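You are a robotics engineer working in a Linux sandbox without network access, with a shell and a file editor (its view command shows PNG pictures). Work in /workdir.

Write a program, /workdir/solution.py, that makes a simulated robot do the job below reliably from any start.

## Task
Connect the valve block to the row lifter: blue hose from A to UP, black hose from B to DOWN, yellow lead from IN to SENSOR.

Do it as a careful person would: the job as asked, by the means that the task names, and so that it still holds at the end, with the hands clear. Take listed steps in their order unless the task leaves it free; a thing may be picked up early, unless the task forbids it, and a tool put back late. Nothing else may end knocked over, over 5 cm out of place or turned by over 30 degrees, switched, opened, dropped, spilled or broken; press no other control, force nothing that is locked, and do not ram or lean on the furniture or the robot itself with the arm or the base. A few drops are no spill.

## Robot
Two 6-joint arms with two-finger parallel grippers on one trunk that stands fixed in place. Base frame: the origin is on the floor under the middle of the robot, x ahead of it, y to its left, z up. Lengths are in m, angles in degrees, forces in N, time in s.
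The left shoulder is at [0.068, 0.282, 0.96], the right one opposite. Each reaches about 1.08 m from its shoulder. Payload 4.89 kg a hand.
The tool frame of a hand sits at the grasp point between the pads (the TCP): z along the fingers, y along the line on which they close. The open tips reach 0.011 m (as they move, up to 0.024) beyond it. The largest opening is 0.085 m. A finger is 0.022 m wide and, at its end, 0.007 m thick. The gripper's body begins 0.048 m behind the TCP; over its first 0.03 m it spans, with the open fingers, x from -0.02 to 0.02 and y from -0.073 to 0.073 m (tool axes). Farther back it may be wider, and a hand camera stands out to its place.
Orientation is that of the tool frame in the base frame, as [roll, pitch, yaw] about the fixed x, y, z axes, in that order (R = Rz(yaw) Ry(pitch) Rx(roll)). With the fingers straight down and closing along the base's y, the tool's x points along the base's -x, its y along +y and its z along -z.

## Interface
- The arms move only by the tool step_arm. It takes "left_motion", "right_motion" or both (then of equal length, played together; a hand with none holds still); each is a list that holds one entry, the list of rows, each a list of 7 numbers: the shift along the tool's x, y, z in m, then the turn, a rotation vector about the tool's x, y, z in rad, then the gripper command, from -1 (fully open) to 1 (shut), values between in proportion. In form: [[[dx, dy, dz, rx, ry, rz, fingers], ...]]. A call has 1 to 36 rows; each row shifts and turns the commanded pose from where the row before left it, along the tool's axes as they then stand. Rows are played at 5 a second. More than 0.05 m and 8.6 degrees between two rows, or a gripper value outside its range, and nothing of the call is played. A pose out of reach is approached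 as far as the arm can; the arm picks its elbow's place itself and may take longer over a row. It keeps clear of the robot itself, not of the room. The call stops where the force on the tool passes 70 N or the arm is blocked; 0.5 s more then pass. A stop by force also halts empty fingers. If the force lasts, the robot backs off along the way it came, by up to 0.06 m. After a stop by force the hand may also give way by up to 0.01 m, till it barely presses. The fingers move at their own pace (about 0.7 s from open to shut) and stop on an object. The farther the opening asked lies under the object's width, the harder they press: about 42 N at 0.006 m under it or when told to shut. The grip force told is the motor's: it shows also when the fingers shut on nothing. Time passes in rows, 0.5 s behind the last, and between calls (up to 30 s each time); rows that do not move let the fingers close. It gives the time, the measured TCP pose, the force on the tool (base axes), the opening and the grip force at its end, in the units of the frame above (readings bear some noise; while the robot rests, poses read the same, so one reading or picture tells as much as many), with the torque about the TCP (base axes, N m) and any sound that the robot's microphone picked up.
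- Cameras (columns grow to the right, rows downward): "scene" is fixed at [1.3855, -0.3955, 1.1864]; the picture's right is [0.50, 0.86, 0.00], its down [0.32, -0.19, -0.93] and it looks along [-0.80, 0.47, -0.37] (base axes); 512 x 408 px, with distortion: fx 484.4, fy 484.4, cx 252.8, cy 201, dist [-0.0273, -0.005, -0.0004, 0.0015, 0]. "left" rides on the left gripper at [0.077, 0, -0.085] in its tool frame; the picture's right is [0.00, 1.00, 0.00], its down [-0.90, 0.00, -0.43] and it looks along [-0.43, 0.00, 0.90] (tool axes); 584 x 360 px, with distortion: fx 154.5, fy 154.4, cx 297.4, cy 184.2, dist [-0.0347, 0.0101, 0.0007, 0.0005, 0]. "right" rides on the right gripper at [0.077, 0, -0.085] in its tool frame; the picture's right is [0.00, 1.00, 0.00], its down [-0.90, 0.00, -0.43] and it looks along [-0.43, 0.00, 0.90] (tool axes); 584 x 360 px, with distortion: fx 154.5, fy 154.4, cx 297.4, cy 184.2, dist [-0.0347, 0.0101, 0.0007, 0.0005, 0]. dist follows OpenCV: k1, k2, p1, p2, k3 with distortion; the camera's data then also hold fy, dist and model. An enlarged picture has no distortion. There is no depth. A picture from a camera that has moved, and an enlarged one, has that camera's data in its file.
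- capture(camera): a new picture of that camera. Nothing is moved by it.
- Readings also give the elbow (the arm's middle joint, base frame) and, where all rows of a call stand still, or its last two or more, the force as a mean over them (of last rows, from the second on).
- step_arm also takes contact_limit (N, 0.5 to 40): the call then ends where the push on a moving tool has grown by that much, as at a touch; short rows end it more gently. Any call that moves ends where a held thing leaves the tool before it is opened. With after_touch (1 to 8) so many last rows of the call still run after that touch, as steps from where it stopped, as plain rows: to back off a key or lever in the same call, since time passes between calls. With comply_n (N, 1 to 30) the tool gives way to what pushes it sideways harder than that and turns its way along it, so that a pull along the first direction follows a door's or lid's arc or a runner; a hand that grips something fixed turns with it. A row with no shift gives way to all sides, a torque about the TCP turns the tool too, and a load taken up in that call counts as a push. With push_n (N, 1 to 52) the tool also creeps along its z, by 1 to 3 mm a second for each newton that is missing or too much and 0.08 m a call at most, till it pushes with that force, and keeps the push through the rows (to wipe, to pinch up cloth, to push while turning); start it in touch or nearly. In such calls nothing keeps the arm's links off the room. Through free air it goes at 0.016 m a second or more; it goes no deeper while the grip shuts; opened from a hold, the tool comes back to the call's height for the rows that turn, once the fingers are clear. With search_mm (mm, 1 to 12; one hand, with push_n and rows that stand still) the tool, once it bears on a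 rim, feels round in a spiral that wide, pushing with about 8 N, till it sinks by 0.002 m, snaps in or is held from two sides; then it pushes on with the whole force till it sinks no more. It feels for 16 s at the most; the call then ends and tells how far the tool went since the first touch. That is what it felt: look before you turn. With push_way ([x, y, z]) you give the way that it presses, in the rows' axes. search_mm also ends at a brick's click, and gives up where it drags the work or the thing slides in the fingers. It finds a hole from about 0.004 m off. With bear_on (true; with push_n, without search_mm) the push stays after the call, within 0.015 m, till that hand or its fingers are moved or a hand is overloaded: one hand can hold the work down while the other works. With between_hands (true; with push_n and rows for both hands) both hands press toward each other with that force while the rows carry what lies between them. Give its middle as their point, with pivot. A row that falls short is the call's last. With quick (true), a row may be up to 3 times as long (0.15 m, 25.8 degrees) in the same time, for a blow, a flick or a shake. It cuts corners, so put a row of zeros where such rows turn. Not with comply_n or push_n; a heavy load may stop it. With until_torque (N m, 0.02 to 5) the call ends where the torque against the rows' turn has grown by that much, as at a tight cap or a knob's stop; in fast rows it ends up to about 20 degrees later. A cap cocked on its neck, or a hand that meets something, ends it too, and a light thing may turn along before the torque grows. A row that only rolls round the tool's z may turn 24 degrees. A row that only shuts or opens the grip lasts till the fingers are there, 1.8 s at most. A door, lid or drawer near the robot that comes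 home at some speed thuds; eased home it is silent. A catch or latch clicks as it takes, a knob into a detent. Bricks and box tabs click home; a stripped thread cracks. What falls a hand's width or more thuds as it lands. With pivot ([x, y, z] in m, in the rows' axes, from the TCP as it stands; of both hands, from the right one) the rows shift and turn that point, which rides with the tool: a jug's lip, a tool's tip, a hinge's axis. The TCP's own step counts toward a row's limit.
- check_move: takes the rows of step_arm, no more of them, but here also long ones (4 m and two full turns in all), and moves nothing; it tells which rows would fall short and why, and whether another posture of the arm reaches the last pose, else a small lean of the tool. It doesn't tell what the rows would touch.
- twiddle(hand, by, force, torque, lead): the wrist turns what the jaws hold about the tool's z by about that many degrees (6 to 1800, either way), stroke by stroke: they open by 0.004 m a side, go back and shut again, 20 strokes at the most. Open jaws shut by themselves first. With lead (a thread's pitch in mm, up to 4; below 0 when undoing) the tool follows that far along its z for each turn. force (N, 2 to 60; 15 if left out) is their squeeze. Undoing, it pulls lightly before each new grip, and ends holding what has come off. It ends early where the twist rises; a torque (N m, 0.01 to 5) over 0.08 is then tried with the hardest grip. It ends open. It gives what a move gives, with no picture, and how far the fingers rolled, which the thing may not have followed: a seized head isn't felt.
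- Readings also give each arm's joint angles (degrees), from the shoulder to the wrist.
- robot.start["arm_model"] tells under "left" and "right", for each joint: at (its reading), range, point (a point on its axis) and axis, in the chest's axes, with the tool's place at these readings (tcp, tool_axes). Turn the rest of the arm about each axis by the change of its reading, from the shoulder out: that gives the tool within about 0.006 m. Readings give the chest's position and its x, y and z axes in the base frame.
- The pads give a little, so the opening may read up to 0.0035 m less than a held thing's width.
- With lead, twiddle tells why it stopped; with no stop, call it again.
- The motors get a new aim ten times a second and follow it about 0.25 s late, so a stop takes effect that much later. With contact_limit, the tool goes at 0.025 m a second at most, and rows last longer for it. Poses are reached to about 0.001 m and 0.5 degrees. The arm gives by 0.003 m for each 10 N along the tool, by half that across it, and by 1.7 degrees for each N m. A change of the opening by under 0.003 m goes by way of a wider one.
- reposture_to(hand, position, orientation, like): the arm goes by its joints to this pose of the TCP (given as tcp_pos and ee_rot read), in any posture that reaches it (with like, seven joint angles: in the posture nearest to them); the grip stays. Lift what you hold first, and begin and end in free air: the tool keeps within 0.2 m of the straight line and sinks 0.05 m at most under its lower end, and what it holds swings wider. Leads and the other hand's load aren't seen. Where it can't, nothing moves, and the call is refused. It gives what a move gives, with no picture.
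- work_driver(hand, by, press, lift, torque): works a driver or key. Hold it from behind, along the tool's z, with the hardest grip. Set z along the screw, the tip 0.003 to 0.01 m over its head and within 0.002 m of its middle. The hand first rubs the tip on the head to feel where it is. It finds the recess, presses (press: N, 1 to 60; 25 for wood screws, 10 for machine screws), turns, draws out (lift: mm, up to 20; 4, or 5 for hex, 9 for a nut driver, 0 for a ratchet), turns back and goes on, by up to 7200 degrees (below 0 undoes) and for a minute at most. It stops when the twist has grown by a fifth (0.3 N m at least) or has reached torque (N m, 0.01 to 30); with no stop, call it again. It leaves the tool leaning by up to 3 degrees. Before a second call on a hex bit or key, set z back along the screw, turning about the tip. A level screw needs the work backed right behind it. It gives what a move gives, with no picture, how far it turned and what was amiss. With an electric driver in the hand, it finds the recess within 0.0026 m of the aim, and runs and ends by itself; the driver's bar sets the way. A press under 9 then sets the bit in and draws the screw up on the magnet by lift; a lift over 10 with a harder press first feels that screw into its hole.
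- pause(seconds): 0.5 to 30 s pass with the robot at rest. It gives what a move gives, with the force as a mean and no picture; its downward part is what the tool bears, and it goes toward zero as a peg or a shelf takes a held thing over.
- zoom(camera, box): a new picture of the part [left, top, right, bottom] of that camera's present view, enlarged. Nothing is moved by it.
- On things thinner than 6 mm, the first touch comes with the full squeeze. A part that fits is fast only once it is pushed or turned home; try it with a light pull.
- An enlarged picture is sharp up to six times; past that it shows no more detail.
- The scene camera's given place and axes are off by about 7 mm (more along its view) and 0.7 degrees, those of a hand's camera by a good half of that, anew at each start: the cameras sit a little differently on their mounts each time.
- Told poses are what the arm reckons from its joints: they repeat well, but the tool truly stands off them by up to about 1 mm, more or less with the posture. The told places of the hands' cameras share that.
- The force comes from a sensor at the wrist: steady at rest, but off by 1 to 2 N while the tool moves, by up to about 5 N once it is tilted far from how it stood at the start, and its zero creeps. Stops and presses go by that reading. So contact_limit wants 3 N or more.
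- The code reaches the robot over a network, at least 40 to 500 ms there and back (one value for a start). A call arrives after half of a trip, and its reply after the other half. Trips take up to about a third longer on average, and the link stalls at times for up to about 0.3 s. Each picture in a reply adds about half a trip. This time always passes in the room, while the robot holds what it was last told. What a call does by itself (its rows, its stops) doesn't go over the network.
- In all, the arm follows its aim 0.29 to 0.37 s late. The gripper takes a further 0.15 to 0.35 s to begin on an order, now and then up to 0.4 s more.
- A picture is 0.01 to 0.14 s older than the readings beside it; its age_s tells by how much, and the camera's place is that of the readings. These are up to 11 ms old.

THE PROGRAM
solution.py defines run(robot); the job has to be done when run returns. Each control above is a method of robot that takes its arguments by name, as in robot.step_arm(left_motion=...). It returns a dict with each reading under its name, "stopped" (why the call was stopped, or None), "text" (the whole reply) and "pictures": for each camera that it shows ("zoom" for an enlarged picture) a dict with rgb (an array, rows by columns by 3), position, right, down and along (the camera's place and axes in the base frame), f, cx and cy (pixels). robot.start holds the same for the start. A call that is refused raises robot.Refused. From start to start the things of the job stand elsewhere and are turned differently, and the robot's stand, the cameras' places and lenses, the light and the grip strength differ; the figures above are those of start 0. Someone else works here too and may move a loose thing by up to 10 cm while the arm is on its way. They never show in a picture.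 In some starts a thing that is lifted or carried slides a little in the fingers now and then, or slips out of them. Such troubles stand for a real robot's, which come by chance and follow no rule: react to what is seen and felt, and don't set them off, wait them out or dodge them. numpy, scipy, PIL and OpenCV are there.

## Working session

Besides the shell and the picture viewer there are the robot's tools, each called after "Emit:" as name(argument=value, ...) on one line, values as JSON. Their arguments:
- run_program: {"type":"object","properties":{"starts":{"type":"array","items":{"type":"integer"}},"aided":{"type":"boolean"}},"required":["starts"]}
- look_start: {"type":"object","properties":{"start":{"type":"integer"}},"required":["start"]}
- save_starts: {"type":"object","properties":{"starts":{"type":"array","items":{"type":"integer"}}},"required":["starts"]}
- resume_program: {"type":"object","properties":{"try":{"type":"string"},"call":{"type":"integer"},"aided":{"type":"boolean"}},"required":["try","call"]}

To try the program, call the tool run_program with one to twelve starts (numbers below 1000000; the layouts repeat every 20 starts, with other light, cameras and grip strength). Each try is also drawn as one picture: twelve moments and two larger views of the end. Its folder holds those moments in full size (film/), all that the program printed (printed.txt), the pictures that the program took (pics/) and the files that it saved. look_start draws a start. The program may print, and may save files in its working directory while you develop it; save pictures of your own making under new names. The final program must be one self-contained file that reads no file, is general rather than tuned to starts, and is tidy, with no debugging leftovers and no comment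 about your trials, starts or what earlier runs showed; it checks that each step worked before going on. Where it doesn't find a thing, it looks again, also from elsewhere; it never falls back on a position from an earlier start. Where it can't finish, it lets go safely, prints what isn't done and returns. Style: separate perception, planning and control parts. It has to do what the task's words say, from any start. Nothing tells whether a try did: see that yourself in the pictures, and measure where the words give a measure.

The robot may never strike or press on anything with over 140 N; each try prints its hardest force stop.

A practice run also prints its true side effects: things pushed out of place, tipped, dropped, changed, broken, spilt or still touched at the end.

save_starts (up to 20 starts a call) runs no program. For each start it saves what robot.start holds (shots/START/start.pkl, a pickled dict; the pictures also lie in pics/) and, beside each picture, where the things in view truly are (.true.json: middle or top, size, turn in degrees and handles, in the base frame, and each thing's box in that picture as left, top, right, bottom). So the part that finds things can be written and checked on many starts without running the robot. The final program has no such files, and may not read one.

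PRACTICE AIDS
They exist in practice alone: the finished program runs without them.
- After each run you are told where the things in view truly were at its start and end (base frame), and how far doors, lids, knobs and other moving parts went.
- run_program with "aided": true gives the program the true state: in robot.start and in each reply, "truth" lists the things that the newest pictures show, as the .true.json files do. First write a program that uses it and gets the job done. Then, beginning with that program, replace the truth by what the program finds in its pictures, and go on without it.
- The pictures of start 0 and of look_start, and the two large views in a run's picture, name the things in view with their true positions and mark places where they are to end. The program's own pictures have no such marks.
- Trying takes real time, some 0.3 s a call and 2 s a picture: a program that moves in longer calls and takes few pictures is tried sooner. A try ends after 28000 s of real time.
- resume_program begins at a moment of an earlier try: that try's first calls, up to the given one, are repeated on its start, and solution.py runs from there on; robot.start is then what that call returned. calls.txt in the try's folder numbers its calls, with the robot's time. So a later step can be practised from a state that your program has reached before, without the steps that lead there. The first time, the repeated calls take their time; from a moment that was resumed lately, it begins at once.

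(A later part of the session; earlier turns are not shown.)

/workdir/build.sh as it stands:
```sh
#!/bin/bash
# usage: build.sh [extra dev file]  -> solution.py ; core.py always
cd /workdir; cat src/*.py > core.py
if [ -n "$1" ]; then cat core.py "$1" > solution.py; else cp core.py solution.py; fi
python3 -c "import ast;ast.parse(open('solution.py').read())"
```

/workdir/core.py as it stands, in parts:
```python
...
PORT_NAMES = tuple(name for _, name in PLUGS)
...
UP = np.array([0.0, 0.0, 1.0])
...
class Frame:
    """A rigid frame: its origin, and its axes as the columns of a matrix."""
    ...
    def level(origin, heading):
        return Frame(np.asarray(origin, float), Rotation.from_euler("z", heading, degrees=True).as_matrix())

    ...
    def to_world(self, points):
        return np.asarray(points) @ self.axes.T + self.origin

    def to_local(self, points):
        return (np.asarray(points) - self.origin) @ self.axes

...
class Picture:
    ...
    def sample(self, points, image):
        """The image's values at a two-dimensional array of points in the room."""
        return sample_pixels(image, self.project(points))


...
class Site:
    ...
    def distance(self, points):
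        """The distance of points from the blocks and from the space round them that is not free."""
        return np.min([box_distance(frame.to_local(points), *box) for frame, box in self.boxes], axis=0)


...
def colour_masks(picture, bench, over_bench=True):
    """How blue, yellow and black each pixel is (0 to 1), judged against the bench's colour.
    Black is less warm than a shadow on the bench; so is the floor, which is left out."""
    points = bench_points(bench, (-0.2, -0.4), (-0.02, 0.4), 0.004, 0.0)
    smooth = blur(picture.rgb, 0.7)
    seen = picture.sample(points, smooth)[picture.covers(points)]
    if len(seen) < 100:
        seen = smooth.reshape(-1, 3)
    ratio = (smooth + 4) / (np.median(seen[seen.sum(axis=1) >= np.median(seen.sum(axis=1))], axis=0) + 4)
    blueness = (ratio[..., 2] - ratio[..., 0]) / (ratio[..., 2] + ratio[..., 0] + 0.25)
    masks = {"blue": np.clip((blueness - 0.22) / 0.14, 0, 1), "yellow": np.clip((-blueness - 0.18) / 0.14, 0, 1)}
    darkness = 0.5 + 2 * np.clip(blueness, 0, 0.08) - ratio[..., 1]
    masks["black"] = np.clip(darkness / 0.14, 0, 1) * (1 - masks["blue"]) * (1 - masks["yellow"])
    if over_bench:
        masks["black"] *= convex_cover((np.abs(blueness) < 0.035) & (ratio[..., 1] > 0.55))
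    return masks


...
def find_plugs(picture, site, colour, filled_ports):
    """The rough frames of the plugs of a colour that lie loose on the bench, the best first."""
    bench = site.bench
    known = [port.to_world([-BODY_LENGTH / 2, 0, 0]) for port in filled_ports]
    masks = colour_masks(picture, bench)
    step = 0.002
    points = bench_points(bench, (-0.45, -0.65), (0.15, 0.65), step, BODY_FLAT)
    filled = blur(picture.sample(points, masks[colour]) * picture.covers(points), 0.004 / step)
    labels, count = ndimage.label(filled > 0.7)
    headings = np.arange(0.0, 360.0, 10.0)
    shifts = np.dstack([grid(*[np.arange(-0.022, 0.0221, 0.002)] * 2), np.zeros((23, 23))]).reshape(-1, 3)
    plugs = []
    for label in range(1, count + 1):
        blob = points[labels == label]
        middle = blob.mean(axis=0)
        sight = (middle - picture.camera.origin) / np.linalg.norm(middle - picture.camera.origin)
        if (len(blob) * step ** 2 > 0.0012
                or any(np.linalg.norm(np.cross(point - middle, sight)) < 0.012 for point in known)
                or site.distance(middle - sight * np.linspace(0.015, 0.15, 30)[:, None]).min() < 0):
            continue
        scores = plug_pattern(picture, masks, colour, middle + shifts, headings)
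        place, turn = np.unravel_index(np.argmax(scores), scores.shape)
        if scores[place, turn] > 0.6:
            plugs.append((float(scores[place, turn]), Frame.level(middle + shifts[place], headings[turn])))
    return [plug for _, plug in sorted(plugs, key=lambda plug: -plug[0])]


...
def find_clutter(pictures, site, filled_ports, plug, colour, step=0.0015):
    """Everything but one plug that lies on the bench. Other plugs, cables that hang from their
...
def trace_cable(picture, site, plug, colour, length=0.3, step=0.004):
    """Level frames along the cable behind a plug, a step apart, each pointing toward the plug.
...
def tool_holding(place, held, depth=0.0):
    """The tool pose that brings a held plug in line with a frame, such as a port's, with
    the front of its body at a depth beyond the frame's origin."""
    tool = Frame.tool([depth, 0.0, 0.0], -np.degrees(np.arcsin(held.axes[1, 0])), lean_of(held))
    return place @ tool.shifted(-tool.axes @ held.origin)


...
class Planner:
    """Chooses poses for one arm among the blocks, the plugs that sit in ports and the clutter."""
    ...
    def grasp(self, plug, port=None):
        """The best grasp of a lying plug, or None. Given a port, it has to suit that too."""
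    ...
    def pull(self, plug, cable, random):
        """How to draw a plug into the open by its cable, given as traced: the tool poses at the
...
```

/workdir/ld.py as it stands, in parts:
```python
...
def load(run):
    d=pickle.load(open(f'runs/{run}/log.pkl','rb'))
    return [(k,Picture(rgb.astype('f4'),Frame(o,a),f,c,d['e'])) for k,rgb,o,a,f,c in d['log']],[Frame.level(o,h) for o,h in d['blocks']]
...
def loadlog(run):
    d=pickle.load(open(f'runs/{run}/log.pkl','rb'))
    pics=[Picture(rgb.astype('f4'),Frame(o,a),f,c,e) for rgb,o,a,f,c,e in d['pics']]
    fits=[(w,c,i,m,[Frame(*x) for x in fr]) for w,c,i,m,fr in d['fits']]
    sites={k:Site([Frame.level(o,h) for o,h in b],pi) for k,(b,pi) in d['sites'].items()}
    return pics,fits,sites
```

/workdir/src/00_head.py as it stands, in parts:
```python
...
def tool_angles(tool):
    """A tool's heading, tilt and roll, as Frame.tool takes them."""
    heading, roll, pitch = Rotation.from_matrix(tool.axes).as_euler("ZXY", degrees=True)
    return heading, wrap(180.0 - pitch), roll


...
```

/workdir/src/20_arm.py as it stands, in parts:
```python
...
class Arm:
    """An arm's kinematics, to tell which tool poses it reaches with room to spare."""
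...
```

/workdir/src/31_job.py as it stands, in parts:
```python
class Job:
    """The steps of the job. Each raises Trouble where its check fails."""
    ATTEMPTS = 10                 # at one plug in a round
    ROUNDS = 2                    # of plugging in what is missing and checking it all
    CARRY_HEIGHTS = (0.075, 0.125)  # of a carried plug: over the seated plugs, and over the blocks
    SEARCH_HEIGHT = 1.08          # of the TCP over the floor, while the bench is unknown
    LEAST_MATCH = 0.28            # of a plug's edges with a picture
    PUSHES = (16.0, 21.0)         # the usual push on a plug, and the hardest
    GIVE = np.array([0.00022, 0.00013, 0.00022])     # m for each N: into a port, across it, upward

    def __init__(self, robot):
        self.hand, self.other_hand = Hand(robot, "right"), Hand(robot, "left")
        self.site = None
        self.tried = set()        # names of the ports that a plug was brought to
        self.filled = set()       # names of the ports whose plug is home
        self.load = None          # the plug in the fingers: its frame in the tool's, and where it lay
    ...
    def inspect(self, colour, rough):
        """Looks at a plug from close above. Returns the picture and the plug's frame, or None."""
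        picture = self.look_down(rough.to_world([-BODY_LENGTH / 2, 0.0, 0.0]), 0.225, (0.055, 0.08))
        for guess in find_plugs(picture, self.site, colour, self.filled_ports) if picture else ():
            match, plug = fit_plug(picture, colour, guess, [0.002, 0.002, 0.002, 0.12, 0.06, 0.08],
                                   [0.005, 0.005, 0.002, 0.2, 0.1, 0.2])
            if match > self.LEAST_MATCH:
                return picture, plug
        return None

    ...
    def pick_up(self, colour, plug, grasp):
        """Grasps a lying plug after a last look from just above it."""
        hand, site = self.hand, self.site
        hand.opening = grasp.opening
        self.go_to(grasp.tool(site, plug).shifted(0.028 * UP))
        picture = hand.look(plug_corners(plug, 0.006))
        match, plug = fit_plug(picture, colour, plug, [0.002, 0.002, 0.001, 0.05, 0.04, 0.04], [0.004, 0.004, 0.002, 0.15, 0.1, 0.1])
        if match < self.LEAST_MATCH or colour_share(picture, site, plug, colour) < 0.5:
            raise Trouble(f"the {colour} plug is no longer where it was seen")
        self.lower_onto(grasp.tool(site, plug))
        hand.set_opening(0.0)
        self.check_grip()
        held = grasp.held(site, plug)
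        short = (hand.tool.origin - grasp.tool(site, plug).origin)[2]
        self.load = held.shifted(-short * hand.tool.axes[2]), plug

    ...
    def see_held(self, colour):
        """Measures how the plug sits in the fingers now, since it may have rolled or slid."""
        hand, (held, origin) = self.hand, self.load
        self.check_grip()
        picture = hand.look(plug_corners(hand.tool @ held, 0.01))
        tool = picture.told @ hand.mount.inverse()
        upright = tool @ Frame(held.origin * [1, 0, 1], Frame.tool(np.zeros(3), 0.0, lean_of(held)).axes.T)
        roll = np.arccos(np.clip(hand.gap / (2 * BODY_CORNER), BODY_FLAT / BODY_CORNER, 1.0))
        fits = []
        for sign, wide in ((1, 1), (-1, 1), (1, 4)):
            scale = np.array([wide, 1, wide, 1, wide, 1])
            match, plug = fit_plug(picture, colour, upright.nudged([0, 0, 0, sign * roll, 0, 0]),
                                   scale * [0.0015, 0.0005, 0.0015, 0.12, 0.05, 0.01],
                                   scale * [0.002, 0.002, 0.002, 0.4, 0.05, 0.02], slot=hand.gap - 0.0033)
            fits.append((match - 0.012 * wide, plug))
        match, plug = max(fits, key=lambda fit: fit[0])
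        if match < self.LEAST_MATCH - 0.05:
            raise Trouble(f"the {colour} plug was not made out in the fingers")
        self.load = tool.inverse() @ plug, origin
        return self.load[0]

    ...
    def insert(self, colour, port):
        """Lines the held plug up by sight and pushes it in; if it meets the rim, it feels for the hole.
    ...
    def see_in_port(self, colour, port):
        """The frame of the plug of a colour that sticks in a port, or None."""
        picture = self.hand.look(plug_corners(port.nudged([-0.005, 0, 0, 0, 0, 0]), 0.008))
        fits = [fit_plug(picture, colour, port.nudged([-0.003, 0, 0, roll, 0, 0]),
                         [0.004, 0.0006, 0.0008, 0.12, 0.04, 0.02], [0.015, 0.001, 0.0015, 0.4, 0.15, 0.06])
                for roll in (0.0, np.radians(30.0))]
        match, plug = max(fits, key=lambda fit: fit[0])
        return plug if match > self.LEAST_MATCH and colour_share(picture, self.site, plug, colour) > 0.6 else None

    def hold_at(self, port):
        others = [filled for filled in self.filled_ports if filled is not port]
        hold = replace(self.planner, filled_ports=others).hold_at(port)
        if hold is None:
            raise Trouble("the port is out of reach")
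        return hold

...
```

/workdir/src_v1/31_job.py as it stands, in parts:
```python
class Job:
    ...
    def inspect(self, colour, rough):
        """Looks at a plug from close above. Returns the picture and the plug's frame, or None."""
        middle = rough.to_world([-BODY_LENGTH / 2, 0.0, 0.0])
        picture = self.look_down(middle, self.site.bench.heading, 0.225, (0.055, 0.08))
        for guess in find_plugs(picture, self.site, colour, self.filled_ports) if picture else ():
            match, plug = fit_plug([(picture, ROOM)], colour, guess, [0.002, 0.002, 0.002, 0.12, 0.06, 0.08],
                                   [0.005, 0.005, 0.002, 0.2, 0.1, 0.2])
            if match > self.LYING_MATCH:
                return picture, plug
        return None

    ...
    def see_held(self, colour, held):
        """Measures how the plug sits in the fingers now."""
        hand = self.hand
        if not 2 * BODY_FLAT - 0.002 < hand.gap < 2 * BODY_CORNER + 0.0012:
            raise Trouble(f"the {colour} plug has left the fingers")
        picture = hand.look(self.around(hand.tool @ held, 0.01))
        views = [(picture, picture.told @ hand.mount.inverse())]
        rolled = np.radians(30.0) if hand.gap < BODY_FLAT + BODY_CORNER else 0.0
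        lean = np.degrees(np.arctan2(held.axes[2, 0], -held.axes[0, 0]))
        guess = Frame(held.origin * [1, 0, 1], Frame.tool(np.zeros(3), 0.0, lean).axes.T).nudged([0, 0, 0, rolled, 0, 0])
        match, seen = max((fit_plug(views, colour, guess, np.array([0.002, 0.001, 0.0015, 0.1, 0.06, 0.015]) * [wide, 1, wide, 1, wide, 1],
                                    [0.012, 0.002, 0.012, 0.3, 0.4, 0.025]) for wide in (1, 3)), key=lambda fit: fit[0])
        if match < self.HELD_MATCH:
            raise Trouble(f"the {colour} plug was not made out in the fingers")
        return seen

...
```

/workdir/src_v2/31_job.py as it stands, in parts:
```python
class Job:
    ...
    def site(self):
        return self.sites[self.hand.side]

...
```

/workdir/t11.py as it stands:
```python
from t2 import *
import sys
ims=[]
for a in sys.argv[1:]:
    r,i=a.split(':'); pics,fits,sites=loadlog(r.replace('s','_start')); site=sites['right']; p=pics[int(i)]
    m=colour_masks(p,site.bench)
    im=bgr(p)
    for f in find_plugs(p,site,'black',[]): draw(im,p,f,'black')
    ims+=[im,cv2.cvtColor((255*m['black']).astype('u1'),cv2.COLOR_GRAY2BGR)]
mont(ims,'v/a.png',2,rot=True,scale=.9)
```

View /workdir/v/a.png

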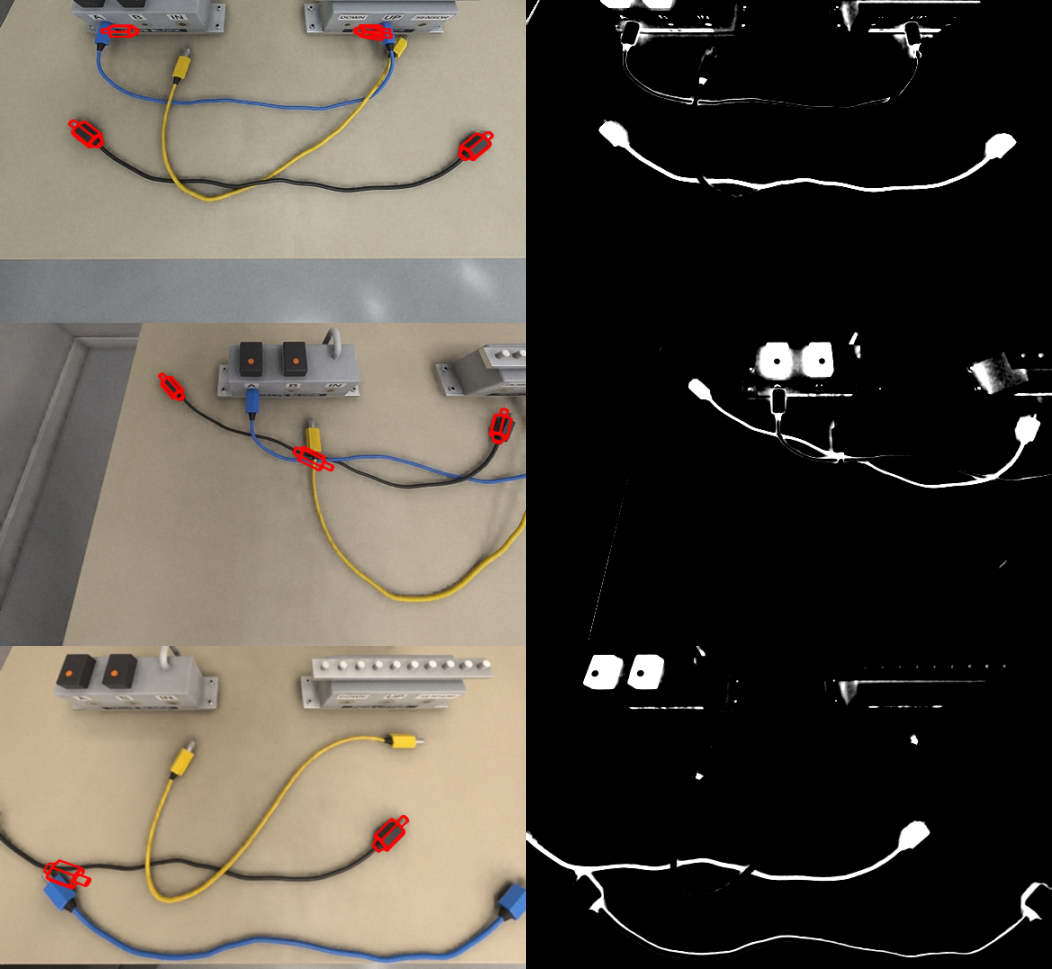

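```bash
cd /workdir && python3 - <<'EOF'
def sub(path,a,b,n=1):
    s=open(path).read(); assert s.count(a)==n,(path,a,s.count(a)); open(path,'w').write(s.replace(a,b))
P='src/12_plugs.py'
sub(P,"site.distance(middle - sight * np.linspace(0.015, 0.15, 30)[:, None])","site.distance(middle + 0.006 * UP - sight * np.linspace(0, 0.15, 30)[:, None])")
sub(P,'''np.clip(darkness / 0.14, 0, 1) * (1 - masks["blue"]) * (1 - masks["yellow"])''','''np.clip(darkness / 0.14, 0, 1) * (1 - cv2.dilate(masks["blue"] + masks["yellow"], np.ones((3, 3))))''')
EOF
./build.sh d_log.py
cat > t10.py <<'EOF'
from t2 import *
import core, glob, time
last=[]
pp=core.plug_pattern
def spy(picture,masks,colour,origins,headings):
    s=pp(picture,masks,colour,origins,headings); a,b=np.unravel_index(np.argmax(s),s.shape)
    f=Frame.level(origins[a],headings[b]); P=f.to_world([[(x,y,0) for x in np.linspace(-0.025,-0.003,5) for y in(-.006,0,.006)]])
    last.append((s.max(),picture.sample(P,masks[colour]).mean(),f)); return s
core.plug_pattern=spy
rows={'black':[], 'blue':[], 'yellow':[]}
for run in sorted(glob.glob('runs/01[12]_*')):
    run=run[5:]; pics,fits,sites=loadlog(run); site=sites['right']
    seen=set()
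    for l in open(f'runs/{run}/log.txt'):
        if l.startswith('   find '):
            i=int(l.split()[3]); c=l.split()[1]
            if (i,c) in seen or i>60: continue
            seen.add((i,c)); last.clear()
            find_plugs(pics[i],site,c,[site.ports[n] for n in PORT_NAMES])
            for s,b,f in last:
                if s>0.5: rows[c].append((s,b,run[4:],i,np.round(site.bench.to_local(f.origin)[:2]*1000).astype(int).tolist()))
for c,r in rows.items():
    print(c,len(r),np.round(np.percentile([x[0] for x in r],[10,25,50,90]),2))
    print('  ',[f'{s:.2f}/{b:.2f} {n[5:]}:{i} {p}' for s,b,n,i,p in sorted(r)[:26] if s<0.8])
EOF
python3 t10.py
```

```text
black 175 [0.88 0.96 0.98 1.  ]
   ['0.52/0.44 9:15 [-77, -131]', '0.54/0.62 4:36 [-34, -156]', '0.57/0.60 4:37 [1, -198]', '0.60/0.62 0:53 [2, -168]', '0.64/0.60 9:39 [-1, -166]', '0.68/0.69 0:56 [7, -204]', '0.69/0.53 11:15 [-183, -11]', '0.79/0.92 4:35 [-8, -168]']
blue 74 [0.87 0.92 0.97 1.  ]
   ['0.74/0.56 12:27 [-146, -232]']
yellow 201 [0.9  0.93 0.96 1.  ]
   ['0.56/0.96 1:16 [-69, 80]', '0.59/0.98 9:57 [-106, -213]', '0.69/0.60 9:46 [-12, -183]', '0.69/0.66 13:10 [-56, -286]', '0.72/0.61 13:15 [-41, -302]', '0.73/0.73 13:37 [-53, 98]', '0.74/1.00 9:16 [-30, 74]', '0.79/0.77 13:14 [-53, 93]']
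```

```bash
cd /workdir && for w in inspect pick_up see_in_port; do echo $w; grep -h "fit $w" runs/01[12]_*/log.txt | grep -o 'm=[0-9.]*' | sort | uniq -c | head -14 | awk '{printf "%s:%s ",$2,$1}'; echo; done; grep "fit inspect" runs/01[12]_*/log.txt | grep 'm=0.[234]' | cut -c1-110 | grep -v start0/; python3 t11.py 011s4:35
```

```text
inspect
m=0.13:1 m=0.14:10 m=0.15:3 m=0.16:3 m=0.17:5 m=0.18:2 m=0.19:1 m=0.23:1 m=0.25:2 m=0.26:1 m=0.27:3 m=0.28:5 m=0.29:3 m=0.30:1 
pick_up
m=0.15:1 m=0.16:1 m=0.17:2 m=0.22:3 m=0.23:2 m=0.47:1 m=0.51:1 m=0.52:2 m=0.53:2 m=0.55:2 m=0.56:1 m=0.57:1 m=0.58:6 m=0.59:6 
see_in_port
m=0.13:1 m=0.14:1 m=0.19:1 m=0.20:2 m=0.22:6 m=0.23:1 m=0.25:1 m=0.26:1 m=0.28:1 m=0.29:1 m=0.33:1 m=0.34:1 m=0.35:1 m=0.36:1 
runs/012_start12/log.txt:   fit inspect blue pic28 m=0.46 B(-147,-230,7.8 h-88) | vs guess [-0.1, -1.9, 0.3] [
```

View /workdir/v/a.png

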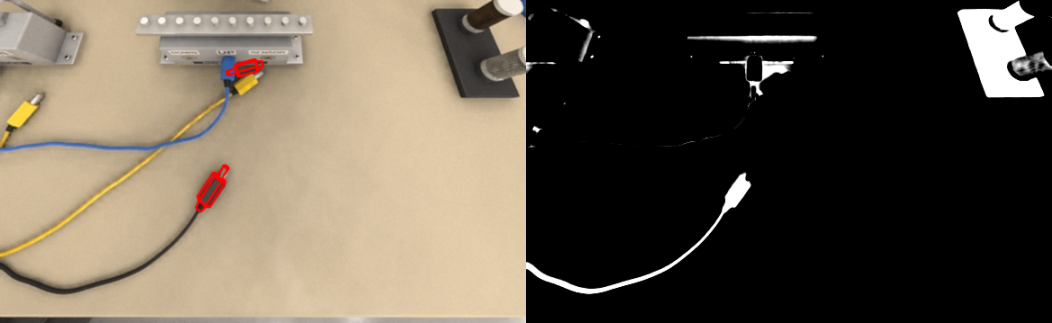

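```bash
cd /workdir && python3 - <<'EOF'
def sub(path,a,b,n=1):
    s=open(path).read(); assert s.count(a)==n,(path,a,s.count(a)); open(path,'w').write(s.replace(a,b))
J='src/31_job.py'
sub(J,'''    LEAST_MATCH = 0.28            # of a plug's edges with a picture
''','''    LYING_MATCH, SEATED_MATCH, HELD_MATCH = 0.37, 0.28, 0.23     # the least of a plug's edges with a picture
''')
sub(J,'''            if match > self.LEAST_MATCH:
''','''            if match > self.LYING_MATCH:
''')
sub(J,"if match < self.LEAST_MATCH or colour_share","if match < self.LYING_MATCH or colour_share")
sub(J,"match < self.LEAST_MATCH - 0.05","match < self.HELD_MATCH")
sub(J,"match > self.LEAST_MATCH and","match > self.SEATED_MATCH and")
EOF
./build.sh d_log.py; python3 - <<'EOF'
import os; os.chdir('/workdir')
import sys; sys.path.insert(0,'.')
from t2 import *
import pickle
st=pickle.load(open('shots/0/start.pkl','rb'))
pics,fits,sites=loadlog('012_start0'); site=sites['right']
for side in('right','left'):
    pl=Planner(Arm(st,side),site,[site.ports['UP']])
    print(side,{n:(np.round(tool_angles(tool_holding(*h))).tolist() if (h:=pl.hold_at(p)) else None) for n,p in site.ports.items()})
st=pickle.load(open('shots/2/start.pkl','rb'))
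pics,fits,sites=loadlog('012_start2'); site=sites['right']
plug=[f for f in fits if f[2]==36][0][4][2]
filled=[site.ports[n] for n in('A','UP')]
pl=Planner(Arm(st,'right'),site,filled,find_clutter([pics[36]],site,filled,plug,'black')); print(pl.grasp(plug,site.ports['B']))
pl=Planner(Arm(st,'right'),site,filled,find_clutter([pics[37]],site,filled,plug,'black'))
r=pl.pull(plug,trace_cable(pics[37],site,plug,'black'),np.random.default_rng(0)); print(r and [site.bench.to_local(x.origin) for x in r])
EOF
```

```text
right {'A': [90.0, 15.0, 0.0], 'B': [90.0, 15.0, 0.0], 'IN': [90.0, 15.0, 0.0], 'DOWN': [90.0, 15.0, 0.0], 'UP': [90.0, 15.0, -8.0], 'SENSOR': [90.0, 15.0, -24.0]}
left {'A': [90.0, 15.0, 0.0], 'B': [90.0, 15.0, 0.0], 'IN': [90.0, 15.0, 0.0], 'DOWN': [90.0, 15.0, 0.0], 'UP': [90.0, 15.0, 0.0], 'SENSOR': [90.0, 15.0, -8.0]}
Grasp(tilt=15.0, twist=0.0, set_back=0.0, play=0.008, tips=0.0015)
[array([-0.01444469,  0.29364144,  0.02515965]), array([-0.05412175,  0.3334836 ,  0.03715965])]
```

Emit:
run_program(starts=[0,2,9,10,14,15,16,17,18,19,23,32])

```text
start 0: the program ran to its end; ended at 668 s after 332 calls; force stops 0; side effects: none; picture: runs/013_start0/film.png
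truly, at the start (base frame, m): blue air hose middle [0.767, 0.051, 0.722]; blue hose plug middle [0.533, 0.103, 0.727], turned 53.0 degrees; blue hose plug middle [1.004, 0.078, 0.727], turned -59.0 degrees; black air hose middle [0.712, -0.031, 0.723]; black hose plug middle [0.476, 0.017, 0.727], turned 57.0 degrees; black hose plug middle [0.95, 0.004, 0.727], turned -58.0 degrees; yellow sensor lead middle [0.627, -0.01, 0.722]; yellow lead plug middle [0.403, -0.026, 0.727], turned 57.0 degrees; yellow lead plug middle [0.857, 0.058, 0.727], turned -59.0 degrees; hook-up chart middle [0.651, 0.364, 0.853], turned 12.0 degrees
truly, at the end (base frame, m): blue air hose middle [0.666, 0.054, 0.734]; blue hose plug middle [0.485, 0.136, 0.758], turned 0.0 degrees; blue hose plug middle [0.854, 0.135, 0.758], turned -2.0 degrees; black air hose middle [0.688, 0.028, 0.735]; black hose plug middle [0.535, 0.136, 0.758], turned 0.0 degrees; black hose plug middle [0.805, 0.136, 0.757], turned 0.0 degrees; yellow sensor lead middle [0.73, 0.044, 0.74]; yellow lead plug middle [0.585, 0.136, 0.758], turned 0.0 degrees; yellow lead plug middle [0.905, 0.136, 0.758], turned 0.0 degrees
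The yellow plug for SENSOR: the fingers hold no cable: they stand 0.0 mm apart
All six plugs are home.

start 2: the program ran to its end; ended at 602 s after 335 calls; force stops 0; side effects: none; picture: runs/013_start2/film.png
truly, at the start (base frame, m): blue air hose middle [0.771, -0.108, 0.722]; blue hose plug middle [0.629, 0.084, 0.727], turned 12.0 degrees; blue hose plug middle [0.969, -0.243, 0.727], turned -100.0 degrees; black air hose middle [0.619, 0.074, 0.723]; black hose plug middle [0.51, 0.289, 0.727], turned 4.0 degrees; black hose plug middle [0.798, -0.084, 0.727], turned -108.0 degrees; yellow sensor lead middle [0.643, -0.032, 0.723]; yellow lead plug middle [0.489, 0.151, 0.727], turned 16.0 degrees; yellow lead plug middle [0.848, -0.156, 0.728], turned -97.0 degrees; hook-up chart middle [0.875, 0.272, 0.853], turned -48.0 degrees
truly, at the end (base frame, m): blue air hose middle [0.654, -0.009, 0.733]; blue hose plug middle [0.581, 0.177, 0.758], turned -45.0 degrees; black air hose middle [0.63, -0.031, 0.734]; black hose plug middle [0.616, 0.142, 0.758], turned -45.0 degrees; black hose plug middle [0.807, -0.049, 0.758], turned -45.0 degrees; yellow sensor lead middle [0.706, -0.078, 0.741]; yellow lead plug middle [0.651, 0.107, 0.758], turned -45.0 degrees; yellow lead plug middle [0.877, -0.12, 0.758], turned -45.0 degrees
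The black plug for DOWN: the fingers hold no plug: they stand 0.0 mm apart
The yellow plug for SENSOR: neither the yellow plug nor its cable can be grasped
The yellow plug for SENSOR: neither the yellow plug nor its cable can be grasped
All six plugs are home.

start 9: the program did not end by itself; ended at 521 s after 253 calls; force stops 0; side effects: none; picture: runs/013_start9/film.png
truly, at the start (base frame, m): blue air hose middle [0.568, -0.032, 0.723]; blue hose plug middle [0.412, 0.149, 0.727], turned 16.0 degrees; blue hose plug middle [0.775, -0.153, 0.728], turned -96.0 degrees; black air hose middle [0.728, -0.111, 0.726]; black hose plug middle [0.571, 0.074, 0.727], turned 18.0 degrees; black hose plug middle [0.938, -0.222, 0.727], turned -95.0 degrees; yellow sensor lead middle [0.645, -0.059, 0.722]; yellow lead plug middle [0.502, 0.133, 0.727], turned 12.0 degrees; yellow lead plug middle [0.842, -0.194, 0.727], turned -100.0 degrees; hook-up chart middle [0.806, 0.264, 0.853], turned -32.0 degrees
truly, at the end (base frame, m): blue air hose middle [0.62, -0.045, 0.735]; blue hose plug middle [0.545, 0.142, 0.758], turned -45.0 degrees; blue hose plug middle [0.807, -0.12, 0.758], turned -45.0 degrees; black air hose middle [0.652, -0.084, 0.731]; black hose plug middle [0.581, 0.107, 0.758], turned -45.0 degrees; black hose plug middle [0.853, -0.208, 0.727], turned -101.0 degrees; yellow sensor lead middle [0.654, -0.092, 0.73]; yellow lead plug middle [0.606, 0.065, 0.73], turned -64.0 degrees; yellow lead plug middle [0.861, -0.186, 0.727], turned -83.0 degrees; new cartridge middle [1.046, -0.362, 0.768], turned -45.0 degrees; clogged cartridge middle [1.092, -0.315, 0.768], turned -45.0 degrees; cartridge rack middle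 [1.069, -0.338, 0.732], turned -45.0 degrees; hook-up chart middle [0.806, 0.264, 0.853], turned -32.0 degrees
The blue plug for UP: the fingers hold no plug: they stand 2.5 mm apart
The blue plug for UP: the plug could not be carried to its place
The black plug for DOWN: neither the black plug nor its cable can be grasped
The black plug for DOWN: neither the black plug nor its cable can be grasped
The black plug for DOWN: neither the black plug nor its cable can be grasped
The black plug for DOWN: neither the black plug nor its cable can be grasped
The black plug for DOWN: neither the black plug nor its cable can be grasped
The black plug for DOWN: neither the black plug nor its cable can be grasped
The black plug for DOWN: neither the black plug nor its cable can be grasped
The black plug for DOWN: neither the black plug nor its cable can be grasped

start 10: the program ran to its end; ended at 523 s after 288 calls; force stops 0; side effects: none; picture: runs/013_start10/film.png
truly, at the start (base frame, m): blue air hose middle [0.58, -0.124, 0.722]; blue hose plug middle [0.458, 0.082, 0.727], turned 6.0 degrees; blue hose plug middle [0.763, -0.278, 0.727], turned -106.0 degrees; black air hose middle [0.573, 0.047, 0.722]; black hose plug middle [0.491, 0.272, 0.727], turned -4.0 degrees; black hose plug middle [0.727, -0.136, 0.727], turned -115.0 degrees; yellow sensor lead middle [0.68, -0.047, 0.722]; yellow lead plug middle [0.548, 0.155, 0.727], turned 11.0 degrees; yellow lead plug middle [0.866, -0.195, 0.727], turned -103.0 degrees; hook-up chart middle [0.824, 0.233, 0.853], turned -53.0 degrees
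truly, at the end (base frame, m): blue air hose middle [0.656, -0.01, 0.742]; blue hose plug middle [0.581, 0.177, 0.758], turned -45.0 degrees; blue hose plug middle [0.842, -0.084, 0.758], turned -45.0 degrees; black air hose middle [0.631, -0.032, 0.736]; black hose plug middle [0.616, 0.142, 0.758], turned -45.0 degrees; black hose plug middle [0.807, -0.049, 0.758], turned -45.0 degrees; yellow sensor lead middle [0.696, -0.076, 0.735]; yellow lead plug middle [0.651, 0.107, 0.758], turned -45.0 degrees; yellow lead plug middle [0.878, -0.12, 0.758], turned -44.0 degrees
Laying the yellow plug for IN aside: the fingers hold no plug: they stand 0.0 mm apart
All six plugs are home.

start 14: the program ran to its end; ended at 553 s after 303 calls; force stops 0; side effects: none; picture: runs/013_start14/film.png
truly, at the start (base frame, m): blue air hose middle [0.655, -0.091, 0.723]; blue hose plug middle [0.534, 0.109, 0.727], turned 3.0 degrees; blue hose plug middle [0.839, -0.244, 0.727], turned -108.0 degrees; black air hose middle [0.531, -0.002, 0.722]; black hose plug middle [0.431, 0.216, 0.727], turned 0.0 degrees; black hose plug middle [0.695, -0.175, 0.727], turned -112.0 degrees; yellow sensor lead middle [0.609, -0.044, 0.724]; yellow lead plug middle [0.469, 0.147, 0.727], turned 11.0 degrees; yellow lead plug middle [0.803, -0.181, 0.727], turned -99.0 degrees; hook-up chart middle [0.808, 0.194, 0.853], turned -41.0 degrees
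truly, at the end (base frame, m): blue air hose middle [0.584, -0.009, 0.736]; blue hose plug middle [0.51, 0.177, 0.758], turned -45.0 degrees; blue hose plug middle [0.771, -0.084, 0.758], turned -46.0 degrees; black air hose middle [0.578, -0.043, 0.734]; black hose plug middle [0.545, 0.142, 0.758], turned -45.0 degrees; black hose plug middle [0.736, -0.049, 0.758], turned -45.0 degrees; yellow sensor lead middle [0.62, -0.054, 0.739]; yellow lead plug middle [0.581, 0.107, 0.758], turned -45.0 degrees; yellow lead plug middle [0.807, -0.12, 0.758], turned -45.0 degrees
The black plug for DOWN: the fingers hold no plug: they stand 0.0 mm apart
All six plugs are home.

start 15: the program ran to its end; ended at 634 s after 313 calls; force stops 0; side effects: none; picture: runs/013_start15/film.png
truly, at the start (base frame, m): blue air hose middle [0.544, -0.107, 0.722]; blue hose plug middle [0.41, 0.092, 0.727], turned 9.0 degrees; blue hose plug middle [0.735, -0.251, 0.727], turned -103.0 degrees; black air hose middle [0.723, -0.087, 0.722]; black hose plug middle [0.585, 0.109, 0.727], turned 11.0 degrees; black hose plug middle [0.917, -0.226, 0.727], turned -101.0 degrees; yellow sensor lead middle [0.557, 0.016, 0.722]; yellow lead plug middle [0.434, 0.221, 0.727], turned 7.0 degrees; yellow lead plug middle [0.741, -0.137, 0.727], turned -105.0 degrees; hook-up chart middle [0.839, 0.228, 0.853], turned -57.0 degrees
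truly, at the end (base frame, m): blue air hose middle [0.656, -0.01, 0.741]; blue hose plug middle [0.581, 0.177, 0.758], turned -45.0 degrees; blue hose plug middle [0.842, -0.084, 0.758], turned -45.0 degrees; black air hose middle [0.636, -0.035, 0.734]; black hose plug middle [0.616, 0.142, 0.758], turned -45.0 degrees; black hose plug middle [0.807, -0.049, 0.758], turned -45.0 degrees; yellow sensor lead middle [0.69, -0.07, 0.737]; yellow lead plug middle [0.651, 0.107, 0.758], turned -45.0 degrees; yellow lead plug middle [0.878, -0.12, 0.758], turned -45.0 degrees
The black plug for B: the fingers hold no cable: they stand 0.0 mm apart
The black plug for B: the fingers hold no plug: they stand 0.0 mm apart
All six plugs are home.

start 16: the program ran to its end; ended at 471 s after 259 calls; force stops 0; side effects: none; picture: runs/013_start16/film.png
truly, at the start (base frame, m): blue air hose middle [0.531, -0.103, 0.722]; blue hose plug middle [0.391, 0.092, 0.727], turned 11.0 degrees; blue hose plug middle [0.727, -0.24, 0.727], turned -101.0 degrees; black air hose middle [0.574, -0.035, 0.722]; black hose plug middle [0.445, 0.167, 0.727], turned 8.0 degrees; black hose plug middle [0.761, -0.183, 0.727], turned -104.0 degrees; yellow sensor lead middle [0.648, -0.01, 0.722]; yellow lead plug middle [0.52, 0.192, 0.727], turned 8.0 degrees; yellow lead plug middle [0.836, -0.158, 0.727], turned -104.0 degrees; hook-up chart middle [0.83, 0.26, 0.853], turned -62.0 degrees
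truly, at the end (base frame, m): blue air hose middle [0.657, -0.01, 0.742]; blue hose plug middle [0.581, 0.177, 0.758], turned -45.0 degrees; blue hose plug middle [0.842, -0.084, 0.758], turned -45.0 degrees; black air hose middle [0.64, -0.034, 0.737]; black hose plug middle [0.616, 0.142, 0.758], turned -45.0 degrees; black hose plug middle [0.807, -0.049, 0.758], turned -45.0 degrees; yellow sensor lead middle [0.688, -0.074, 0.737]; yellow lead plug middle [0.651, 0.107, 0.758], turned -45.0 degrees; yellow lead plug middle [0.877, -0.12, 0.758], turned -45.0 degrees
All six plugs are home.

start 17: the program ran to its end; ended at 834 s after 408 calls; force stops 0; side effects: none; picture: runs/013_start17/film.png
truly, at the start (base frame, m): blue air hose middle [0.52, -0.052, 0.722]; blue hose plug middle [0.389, 0.149, 0.727], turned 9.0 degrees; blue hose plug middle [0.709, -0.198, 0.727], turned -103.0 degrees; black air hose middle [0.646, -0.075, 0.722]; black hose plug middle [0.487, 0.104, 0.727], turned 17.0 degrees; black hose plug middle [0.854, -0.192, 0.727], turned -95.0 degrees; yellow sensor lead middle [0.615, 0.009, 0.722]; yellow lead plug middle [0.46, 0.189, 0.727], turned 12.0 degrees; yellow lead plug middle [0.799, -0.14, 0.727], turned -100.0 degrees; hook-up chart middle [0.876, 0.199, 0.853], turned -36.0 degrees
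truly, at the end (base frame, m): blue air hose middle [0.621, 0.028, 0.735]; blue hose plug middle [0.545, 0.213, 0.758], turned -45.0 degrees; blue hose plug middle [0.807, -0.049, 0.758], turned -45.0 degrees; black air hose middle [0.594, 0.005, 0.736]; black hose plug middle [0.581, 0.177, 0.758], turned -45.0 degrees; black hose plug middle [0.771, -0.014, 0.758], turned -45.0 degrees; yellow sensor lead middle [0.68, -0.039, 0.734]; yellow lead plug middle [0.616, 0.142, 0.758], turned -45.0 degrees; yellow lead plug middle [0.842, -0.084, 0.758], turned -45.0 degrees
The black plug for DOWN: the fingers hold no plug: they stand 22.8 mm apart
The black plug for DOWN: the fingers hold no plug: they stand 23.2 mm apart
The black plug for DOWN: the fingers met something 5 mm before the grasp
The black plug for DOWN: the fingers met something 8 mm before the grasp
The yellow plug for IN: the fingers hold no plug: they stand 12.0 mm apart
The yellow plug for IN: the fingers hold no plug: they stand 11.2 mm apart
All six plugs are home.

start 18: the program ran to its end; ended at 584 s after 283 calls; force stops 0; side effects: none; picture: runs/013_start18/film.png
truly, at the start (base frame, m): blue air hose middle [0.475, -0.106, 0.722]; blue hose plug middle [0.344, 0.094, 0.727], turned 9.0 degrees; blue hose plug middle [0.665, -0.252, 0.727], turned -103.0 degrees; black air hose middle [0.544, -0.073, 0.722]; black hose plug middle [0.403, 0.121, 0.727], turned 12.0 degrees; black hose plug middle [0.74, -0.21, 0.727], turned -100.0 degrees; yellow sensor lead middle [0.624, -0.055, 0.722]; yellow lead plug middle [0.492, 0.145, 0.727], turned 9.0 degrees; yellow lead plug middle [0.813, -0.201, 0.727], turned -103.0 degrees; hook-up chart middle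 [0.87, 0.144, 0.853], turned -39.0 degrees
truly, at the end (base frame, m): blue air hose middle [0.585, -0.009, 0.735]; blue hose plug middle [0.51, 0.177, 0.758], turned -45.0 degrees; blue hose plug middle [0.771, -0.084, 0.758], turned -45.0 degrees; black air hose middle [0.559, -0.031, 0.736]; black hose plug middle [0.545, 0.142, 0.758], turned -45.0 degrees; black hose plug middle [0.736, -0.049, 0.758], turned -45.0 degrees; yellow sensor lead middle [0.639, -0.076, 0.735]; yellow lead plug middle [0.581, 0.107, 0.758], turned -45.0 degrees; yellow lead plug middle [0.807, -0.12, 0.758], turned -45.0 degrees
The blue plug for UP: the fingers hold no plug: they stand 0.0 mm apart
All six plugs are home.

start 19: the program ran to its end; ended at 460 s after 257 calls; force stops 0; side effects: none; picture: runs/013_start19/film.png
truly, at the start (base frame, m): blue air hose middle [0.562, 0.005, 0.723]; blue hose plug middle [0.383, 0.163, 0.727], turned 24.0 degrees; blue hose plug middle [0.783, -0.075, 0.728], turned -80.0 degrees; black air hose middle [0.597, -0.086, 0.723]; black hose plug middle [0.451, 0.102, 0.728], turned 13.0 degrees; black hose plug middle [0.798, -0.216, 0.727], turned -98.0 degrees; yellow sensor lead middle [0.694, -0.059, 0.722]; yellow lead plug middle [0.544, 0.126, 0.727], turned 15.0 degrees; yellow lead plug middle [0.896, -0.187, 0.727], turned -98.0 degrees; hook-up chart middle [0.848, 0.257, 0.853], turned -48.0 degrees
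truly, at the end (base frame, m): blue air hose middle [0.654, -0.013, 0.738]; blue hose plug middle [0.581, 0.177, 0.758], turned -45.0 degrees; blue hose plug middle [0.842, -0.084, 0.758], turned -45.0 degrees; black air hose middle [0.656, -0.033, 0.738]; black hose plug middle [0.616, 0.142, 0.758], turned -45.0 degrees; black hose plug middle [0.807, -0.049, 0.758], turned -45.0 degrees; yellow sensor lead middle [0.697, -0.075, 0.733]; yellow lead plug middle [0.651, 0.107, 0.758], turned -45.0 degrees; yellow lead plug middle [0.877, -0.12, 0.758], turned -45.0 degrees
All six plugs are home.

start 23: the program ran to its end; ended at 536 s after 275 calls; force stops 0; side effects: none; picture: runs/013_start23/film.png
truly, at the start (base frame, m): blue air hose middle [0.743, -0.069, 0.722]; blue hose plug middle [0.588, 0.113, 0.727], turned 16.0 degrees; blue hose plug middle [0.95, -0.19, 0.727], turned -96.0 degrees; black air hose middle [0.594, 0.032, 0.723]; black hose plug middle [0.444, 0.22, 0.727], turned 17.0 degrees; black hose plug middle [0.796, -0.095, 0.727], turned -98.0 degrees; yellow sensor lead middle [0.637, -0.016, 0.724]; yellow lead plug middle [0.513, 0.182, 0.727], turned 2.0 degrees; yellow lead plug middle [0.827, -0.166, 0.727], turned -109.0 degrees; hook-up chart middle [0.891, 0.253, 0.853], turned -29.0 degrees
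truly, at the end (base frame, m): blue air hose middle [0.655, -0.01, 0.734]; blue hose plug middle [0.581, 0.177, 0.758], turned -45.0 degrees; blue hose plug middle [0.841, -0.085, 0.758], turned -46.0 degrees; black air hose middle [0.631, -0.033, 0.736]; black hose plug middle [0.616, 0.142, 0.758], turned -45.0 degrees; black hose plug middle [0.807, -0.049, 0.758], turned -45.0 degrees; yellow sensor lead middle [0.691, -0.066, 0.735]; yellow lead plug middle [0.651, 0.107, 0.758], turned -45.0 degrees; yellow lead plug middle [0.878, -0.12, 0.758], turned -45.0 degrees
All six plugs are home.

start 32: the program ran to its end; ended at 575 s after 301 calls; force stops 0; side effects: none; picture: runs/013_start32/film.png
truly, at the start (base frame, m): blue air hose middle [0.686, -0.104, 0.723]; blue hose plug middle [0.588, 0.115, 0.727], turned 1.0 degrees; blue hose plug middle [0.847, -0.271, 0.727], turned -103.0 degrees; black air hose middle [0.637, -0.077, 0.722]; black hose plug middle [0.496, 0.123, 0.727], turned 26.0 degrees; black hose plug middle [0.817, -0.206, 0.727], turned -84.0 degrees; yellow sensor lead middle [0.568, -0.035, 0.724]; yellow lead plug middle [0.389, 0.128, 0.727], turned 29.0 degrees; yellow lead plug middle [0.787, -0.12, 0.728], turned -82.0 degrees; hook-up chart middle [0.872, 0.231, 0.853], turned -35.0 degrees
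truly, at the end (base frame, m): blue air hose middle [0.657, -0.008, 0.735]; blue hose plug middle [0.581, 0.177, 0.758], turned -45.0 degrees; blue hose plug middle [0.842, -0.084, 0.758], turned -45.0 degrees; black air hose middle [0.633, -0.033, 0.735]; black hose plug middle [0.616, 0.142, 0.758], turned -45.0 degrees; black hose plug middle [0.807, -0.049, 0.758], turned -45.0 degrees; yellow sensor lead middle [0.693, -0.077, 0.741]; yellow lead plug middle [0.651, 0.107, 0.758], turned -45.0 degrees; yellow lead plug middle [0.878, -0.12, 0.758], turned -45.0 degrees
All six plugs are home.
```

```bash
cd /workdir; ls runs/013_start9; tail -3 runs/013_start9/calls.txt | cut -c1-200; tail -5 runs/013_start9/printed.txt | cut -c1-200; tail -12 runs/013_start9/log.txt | cut -c1-200; tail -qn1 runs/013_start*/log.txt; grep -h 'plan pull' runs/013*/log.txt | awk '{print $NF}' | sort -n | tail -8 | tr '\n' ' '
```

```text
calls.txt
film
film.png
pics
printed.txt
solution.py
251 517.7 s step_arm
252 519.4 s step_arm
253 520.3 s zoom
The black plug for DOWN: neither the black plug nor its cable can be grasped
The black plug for DOWN: neither the black plug nor its cable can be grasped
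The black plug for DOWN: neither the black plug nor its cable can be grasped
The black plug for DOWN: neither the black plug nor its cable can be grasped
The black plug for DOWN: neither the black plug nor its cable can be grasped
real 1504 from 14:28:03 cpu 89
real 1275 from 14:28:47 cpu 77
real 1381 from 14:28:23 cpu 79
real 1405 from 14:28:43 cpu 85
real 1225 from 14:28:03 cpu 74
real 1667 from 14:28:22 cpu 94
real 1308 from 14:28:03 cpu 74
real 662 from 14:28:22 cpu 42
real 1441 from 14:28:43 cpu 91
real 1308 from 14:28:44 cpu 84
real 1342 from 14:28:22 cpu 84
0.8s 0.8s 0.9s 1.0s 1.0s 1.0s 1.1s 1.2s tail: cannot open 'runs/013_start9/log.txt' for reading: No such file or directory
```

```bash
cd /workdir && free -g | head -2; dmesg 2>/dev/null | tail -3; tail -40 runs/013_start9/calls.txt | awk '{printf "%s:%s:%s ",$1,$2,substr($4,1,1)}'; echo; ls -la --time-style=full-iso runs/013_start9/ | awk '{print $7,$9}' | cut -c1-8,19-; ls -lat --time-style=full-iso runs/013_start9/pics | head -4 | awk '{print $7,$9}'; ls runs/013_start9/pics | tail -6
```

```text
               total        used        free      shared  buff/cache   available
Mem:               3           0           3           0           0           3
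214:455.1:s 215:455.5:z 216:458.5:s 217:460.2:s 218:460.6:z 219:464.1:s 220:464.6:z 221:467.8:s 222:469.6:s 223:470.0:z 224:472.8:s 225:474.4:s 226:474.9:z 227:477.5:s 228:479.2:s 229:479.6:z 230:482.8:s 231:483.3:z 232:485.8:s 233:486.2:z 234:488.9:s 235:490.6:s 236:491.0:z 237:494.3:s 238:496.0:s 239:496.4:z 240:499.2:s 241:499.6:z 242:502.3:s 243:504.0:s 244:504.4:z 245:507.6:s 246:508.1:z 247:510.9:s 248:511.4:z 249:514.2:s 250:514.6:z 251:517.7:s 252:519.4:s 253:520.3:z 
 
14:48:51 .
14:28:45 ..
00:00:00 calls.txt
14:48:51 film
00:00:00 film.png
14:48:28 pics
14:38:59 printed.txt
14:28:02 solution.py
 
14:48:51.091928477 ..
14:48:28.351929498 .
00:00:00.000000000 000_left.json
292_zoom.json
292_zoom.png
294_zoom.json
294_zoom.png
297_zoom.json
297_zoom.png
```

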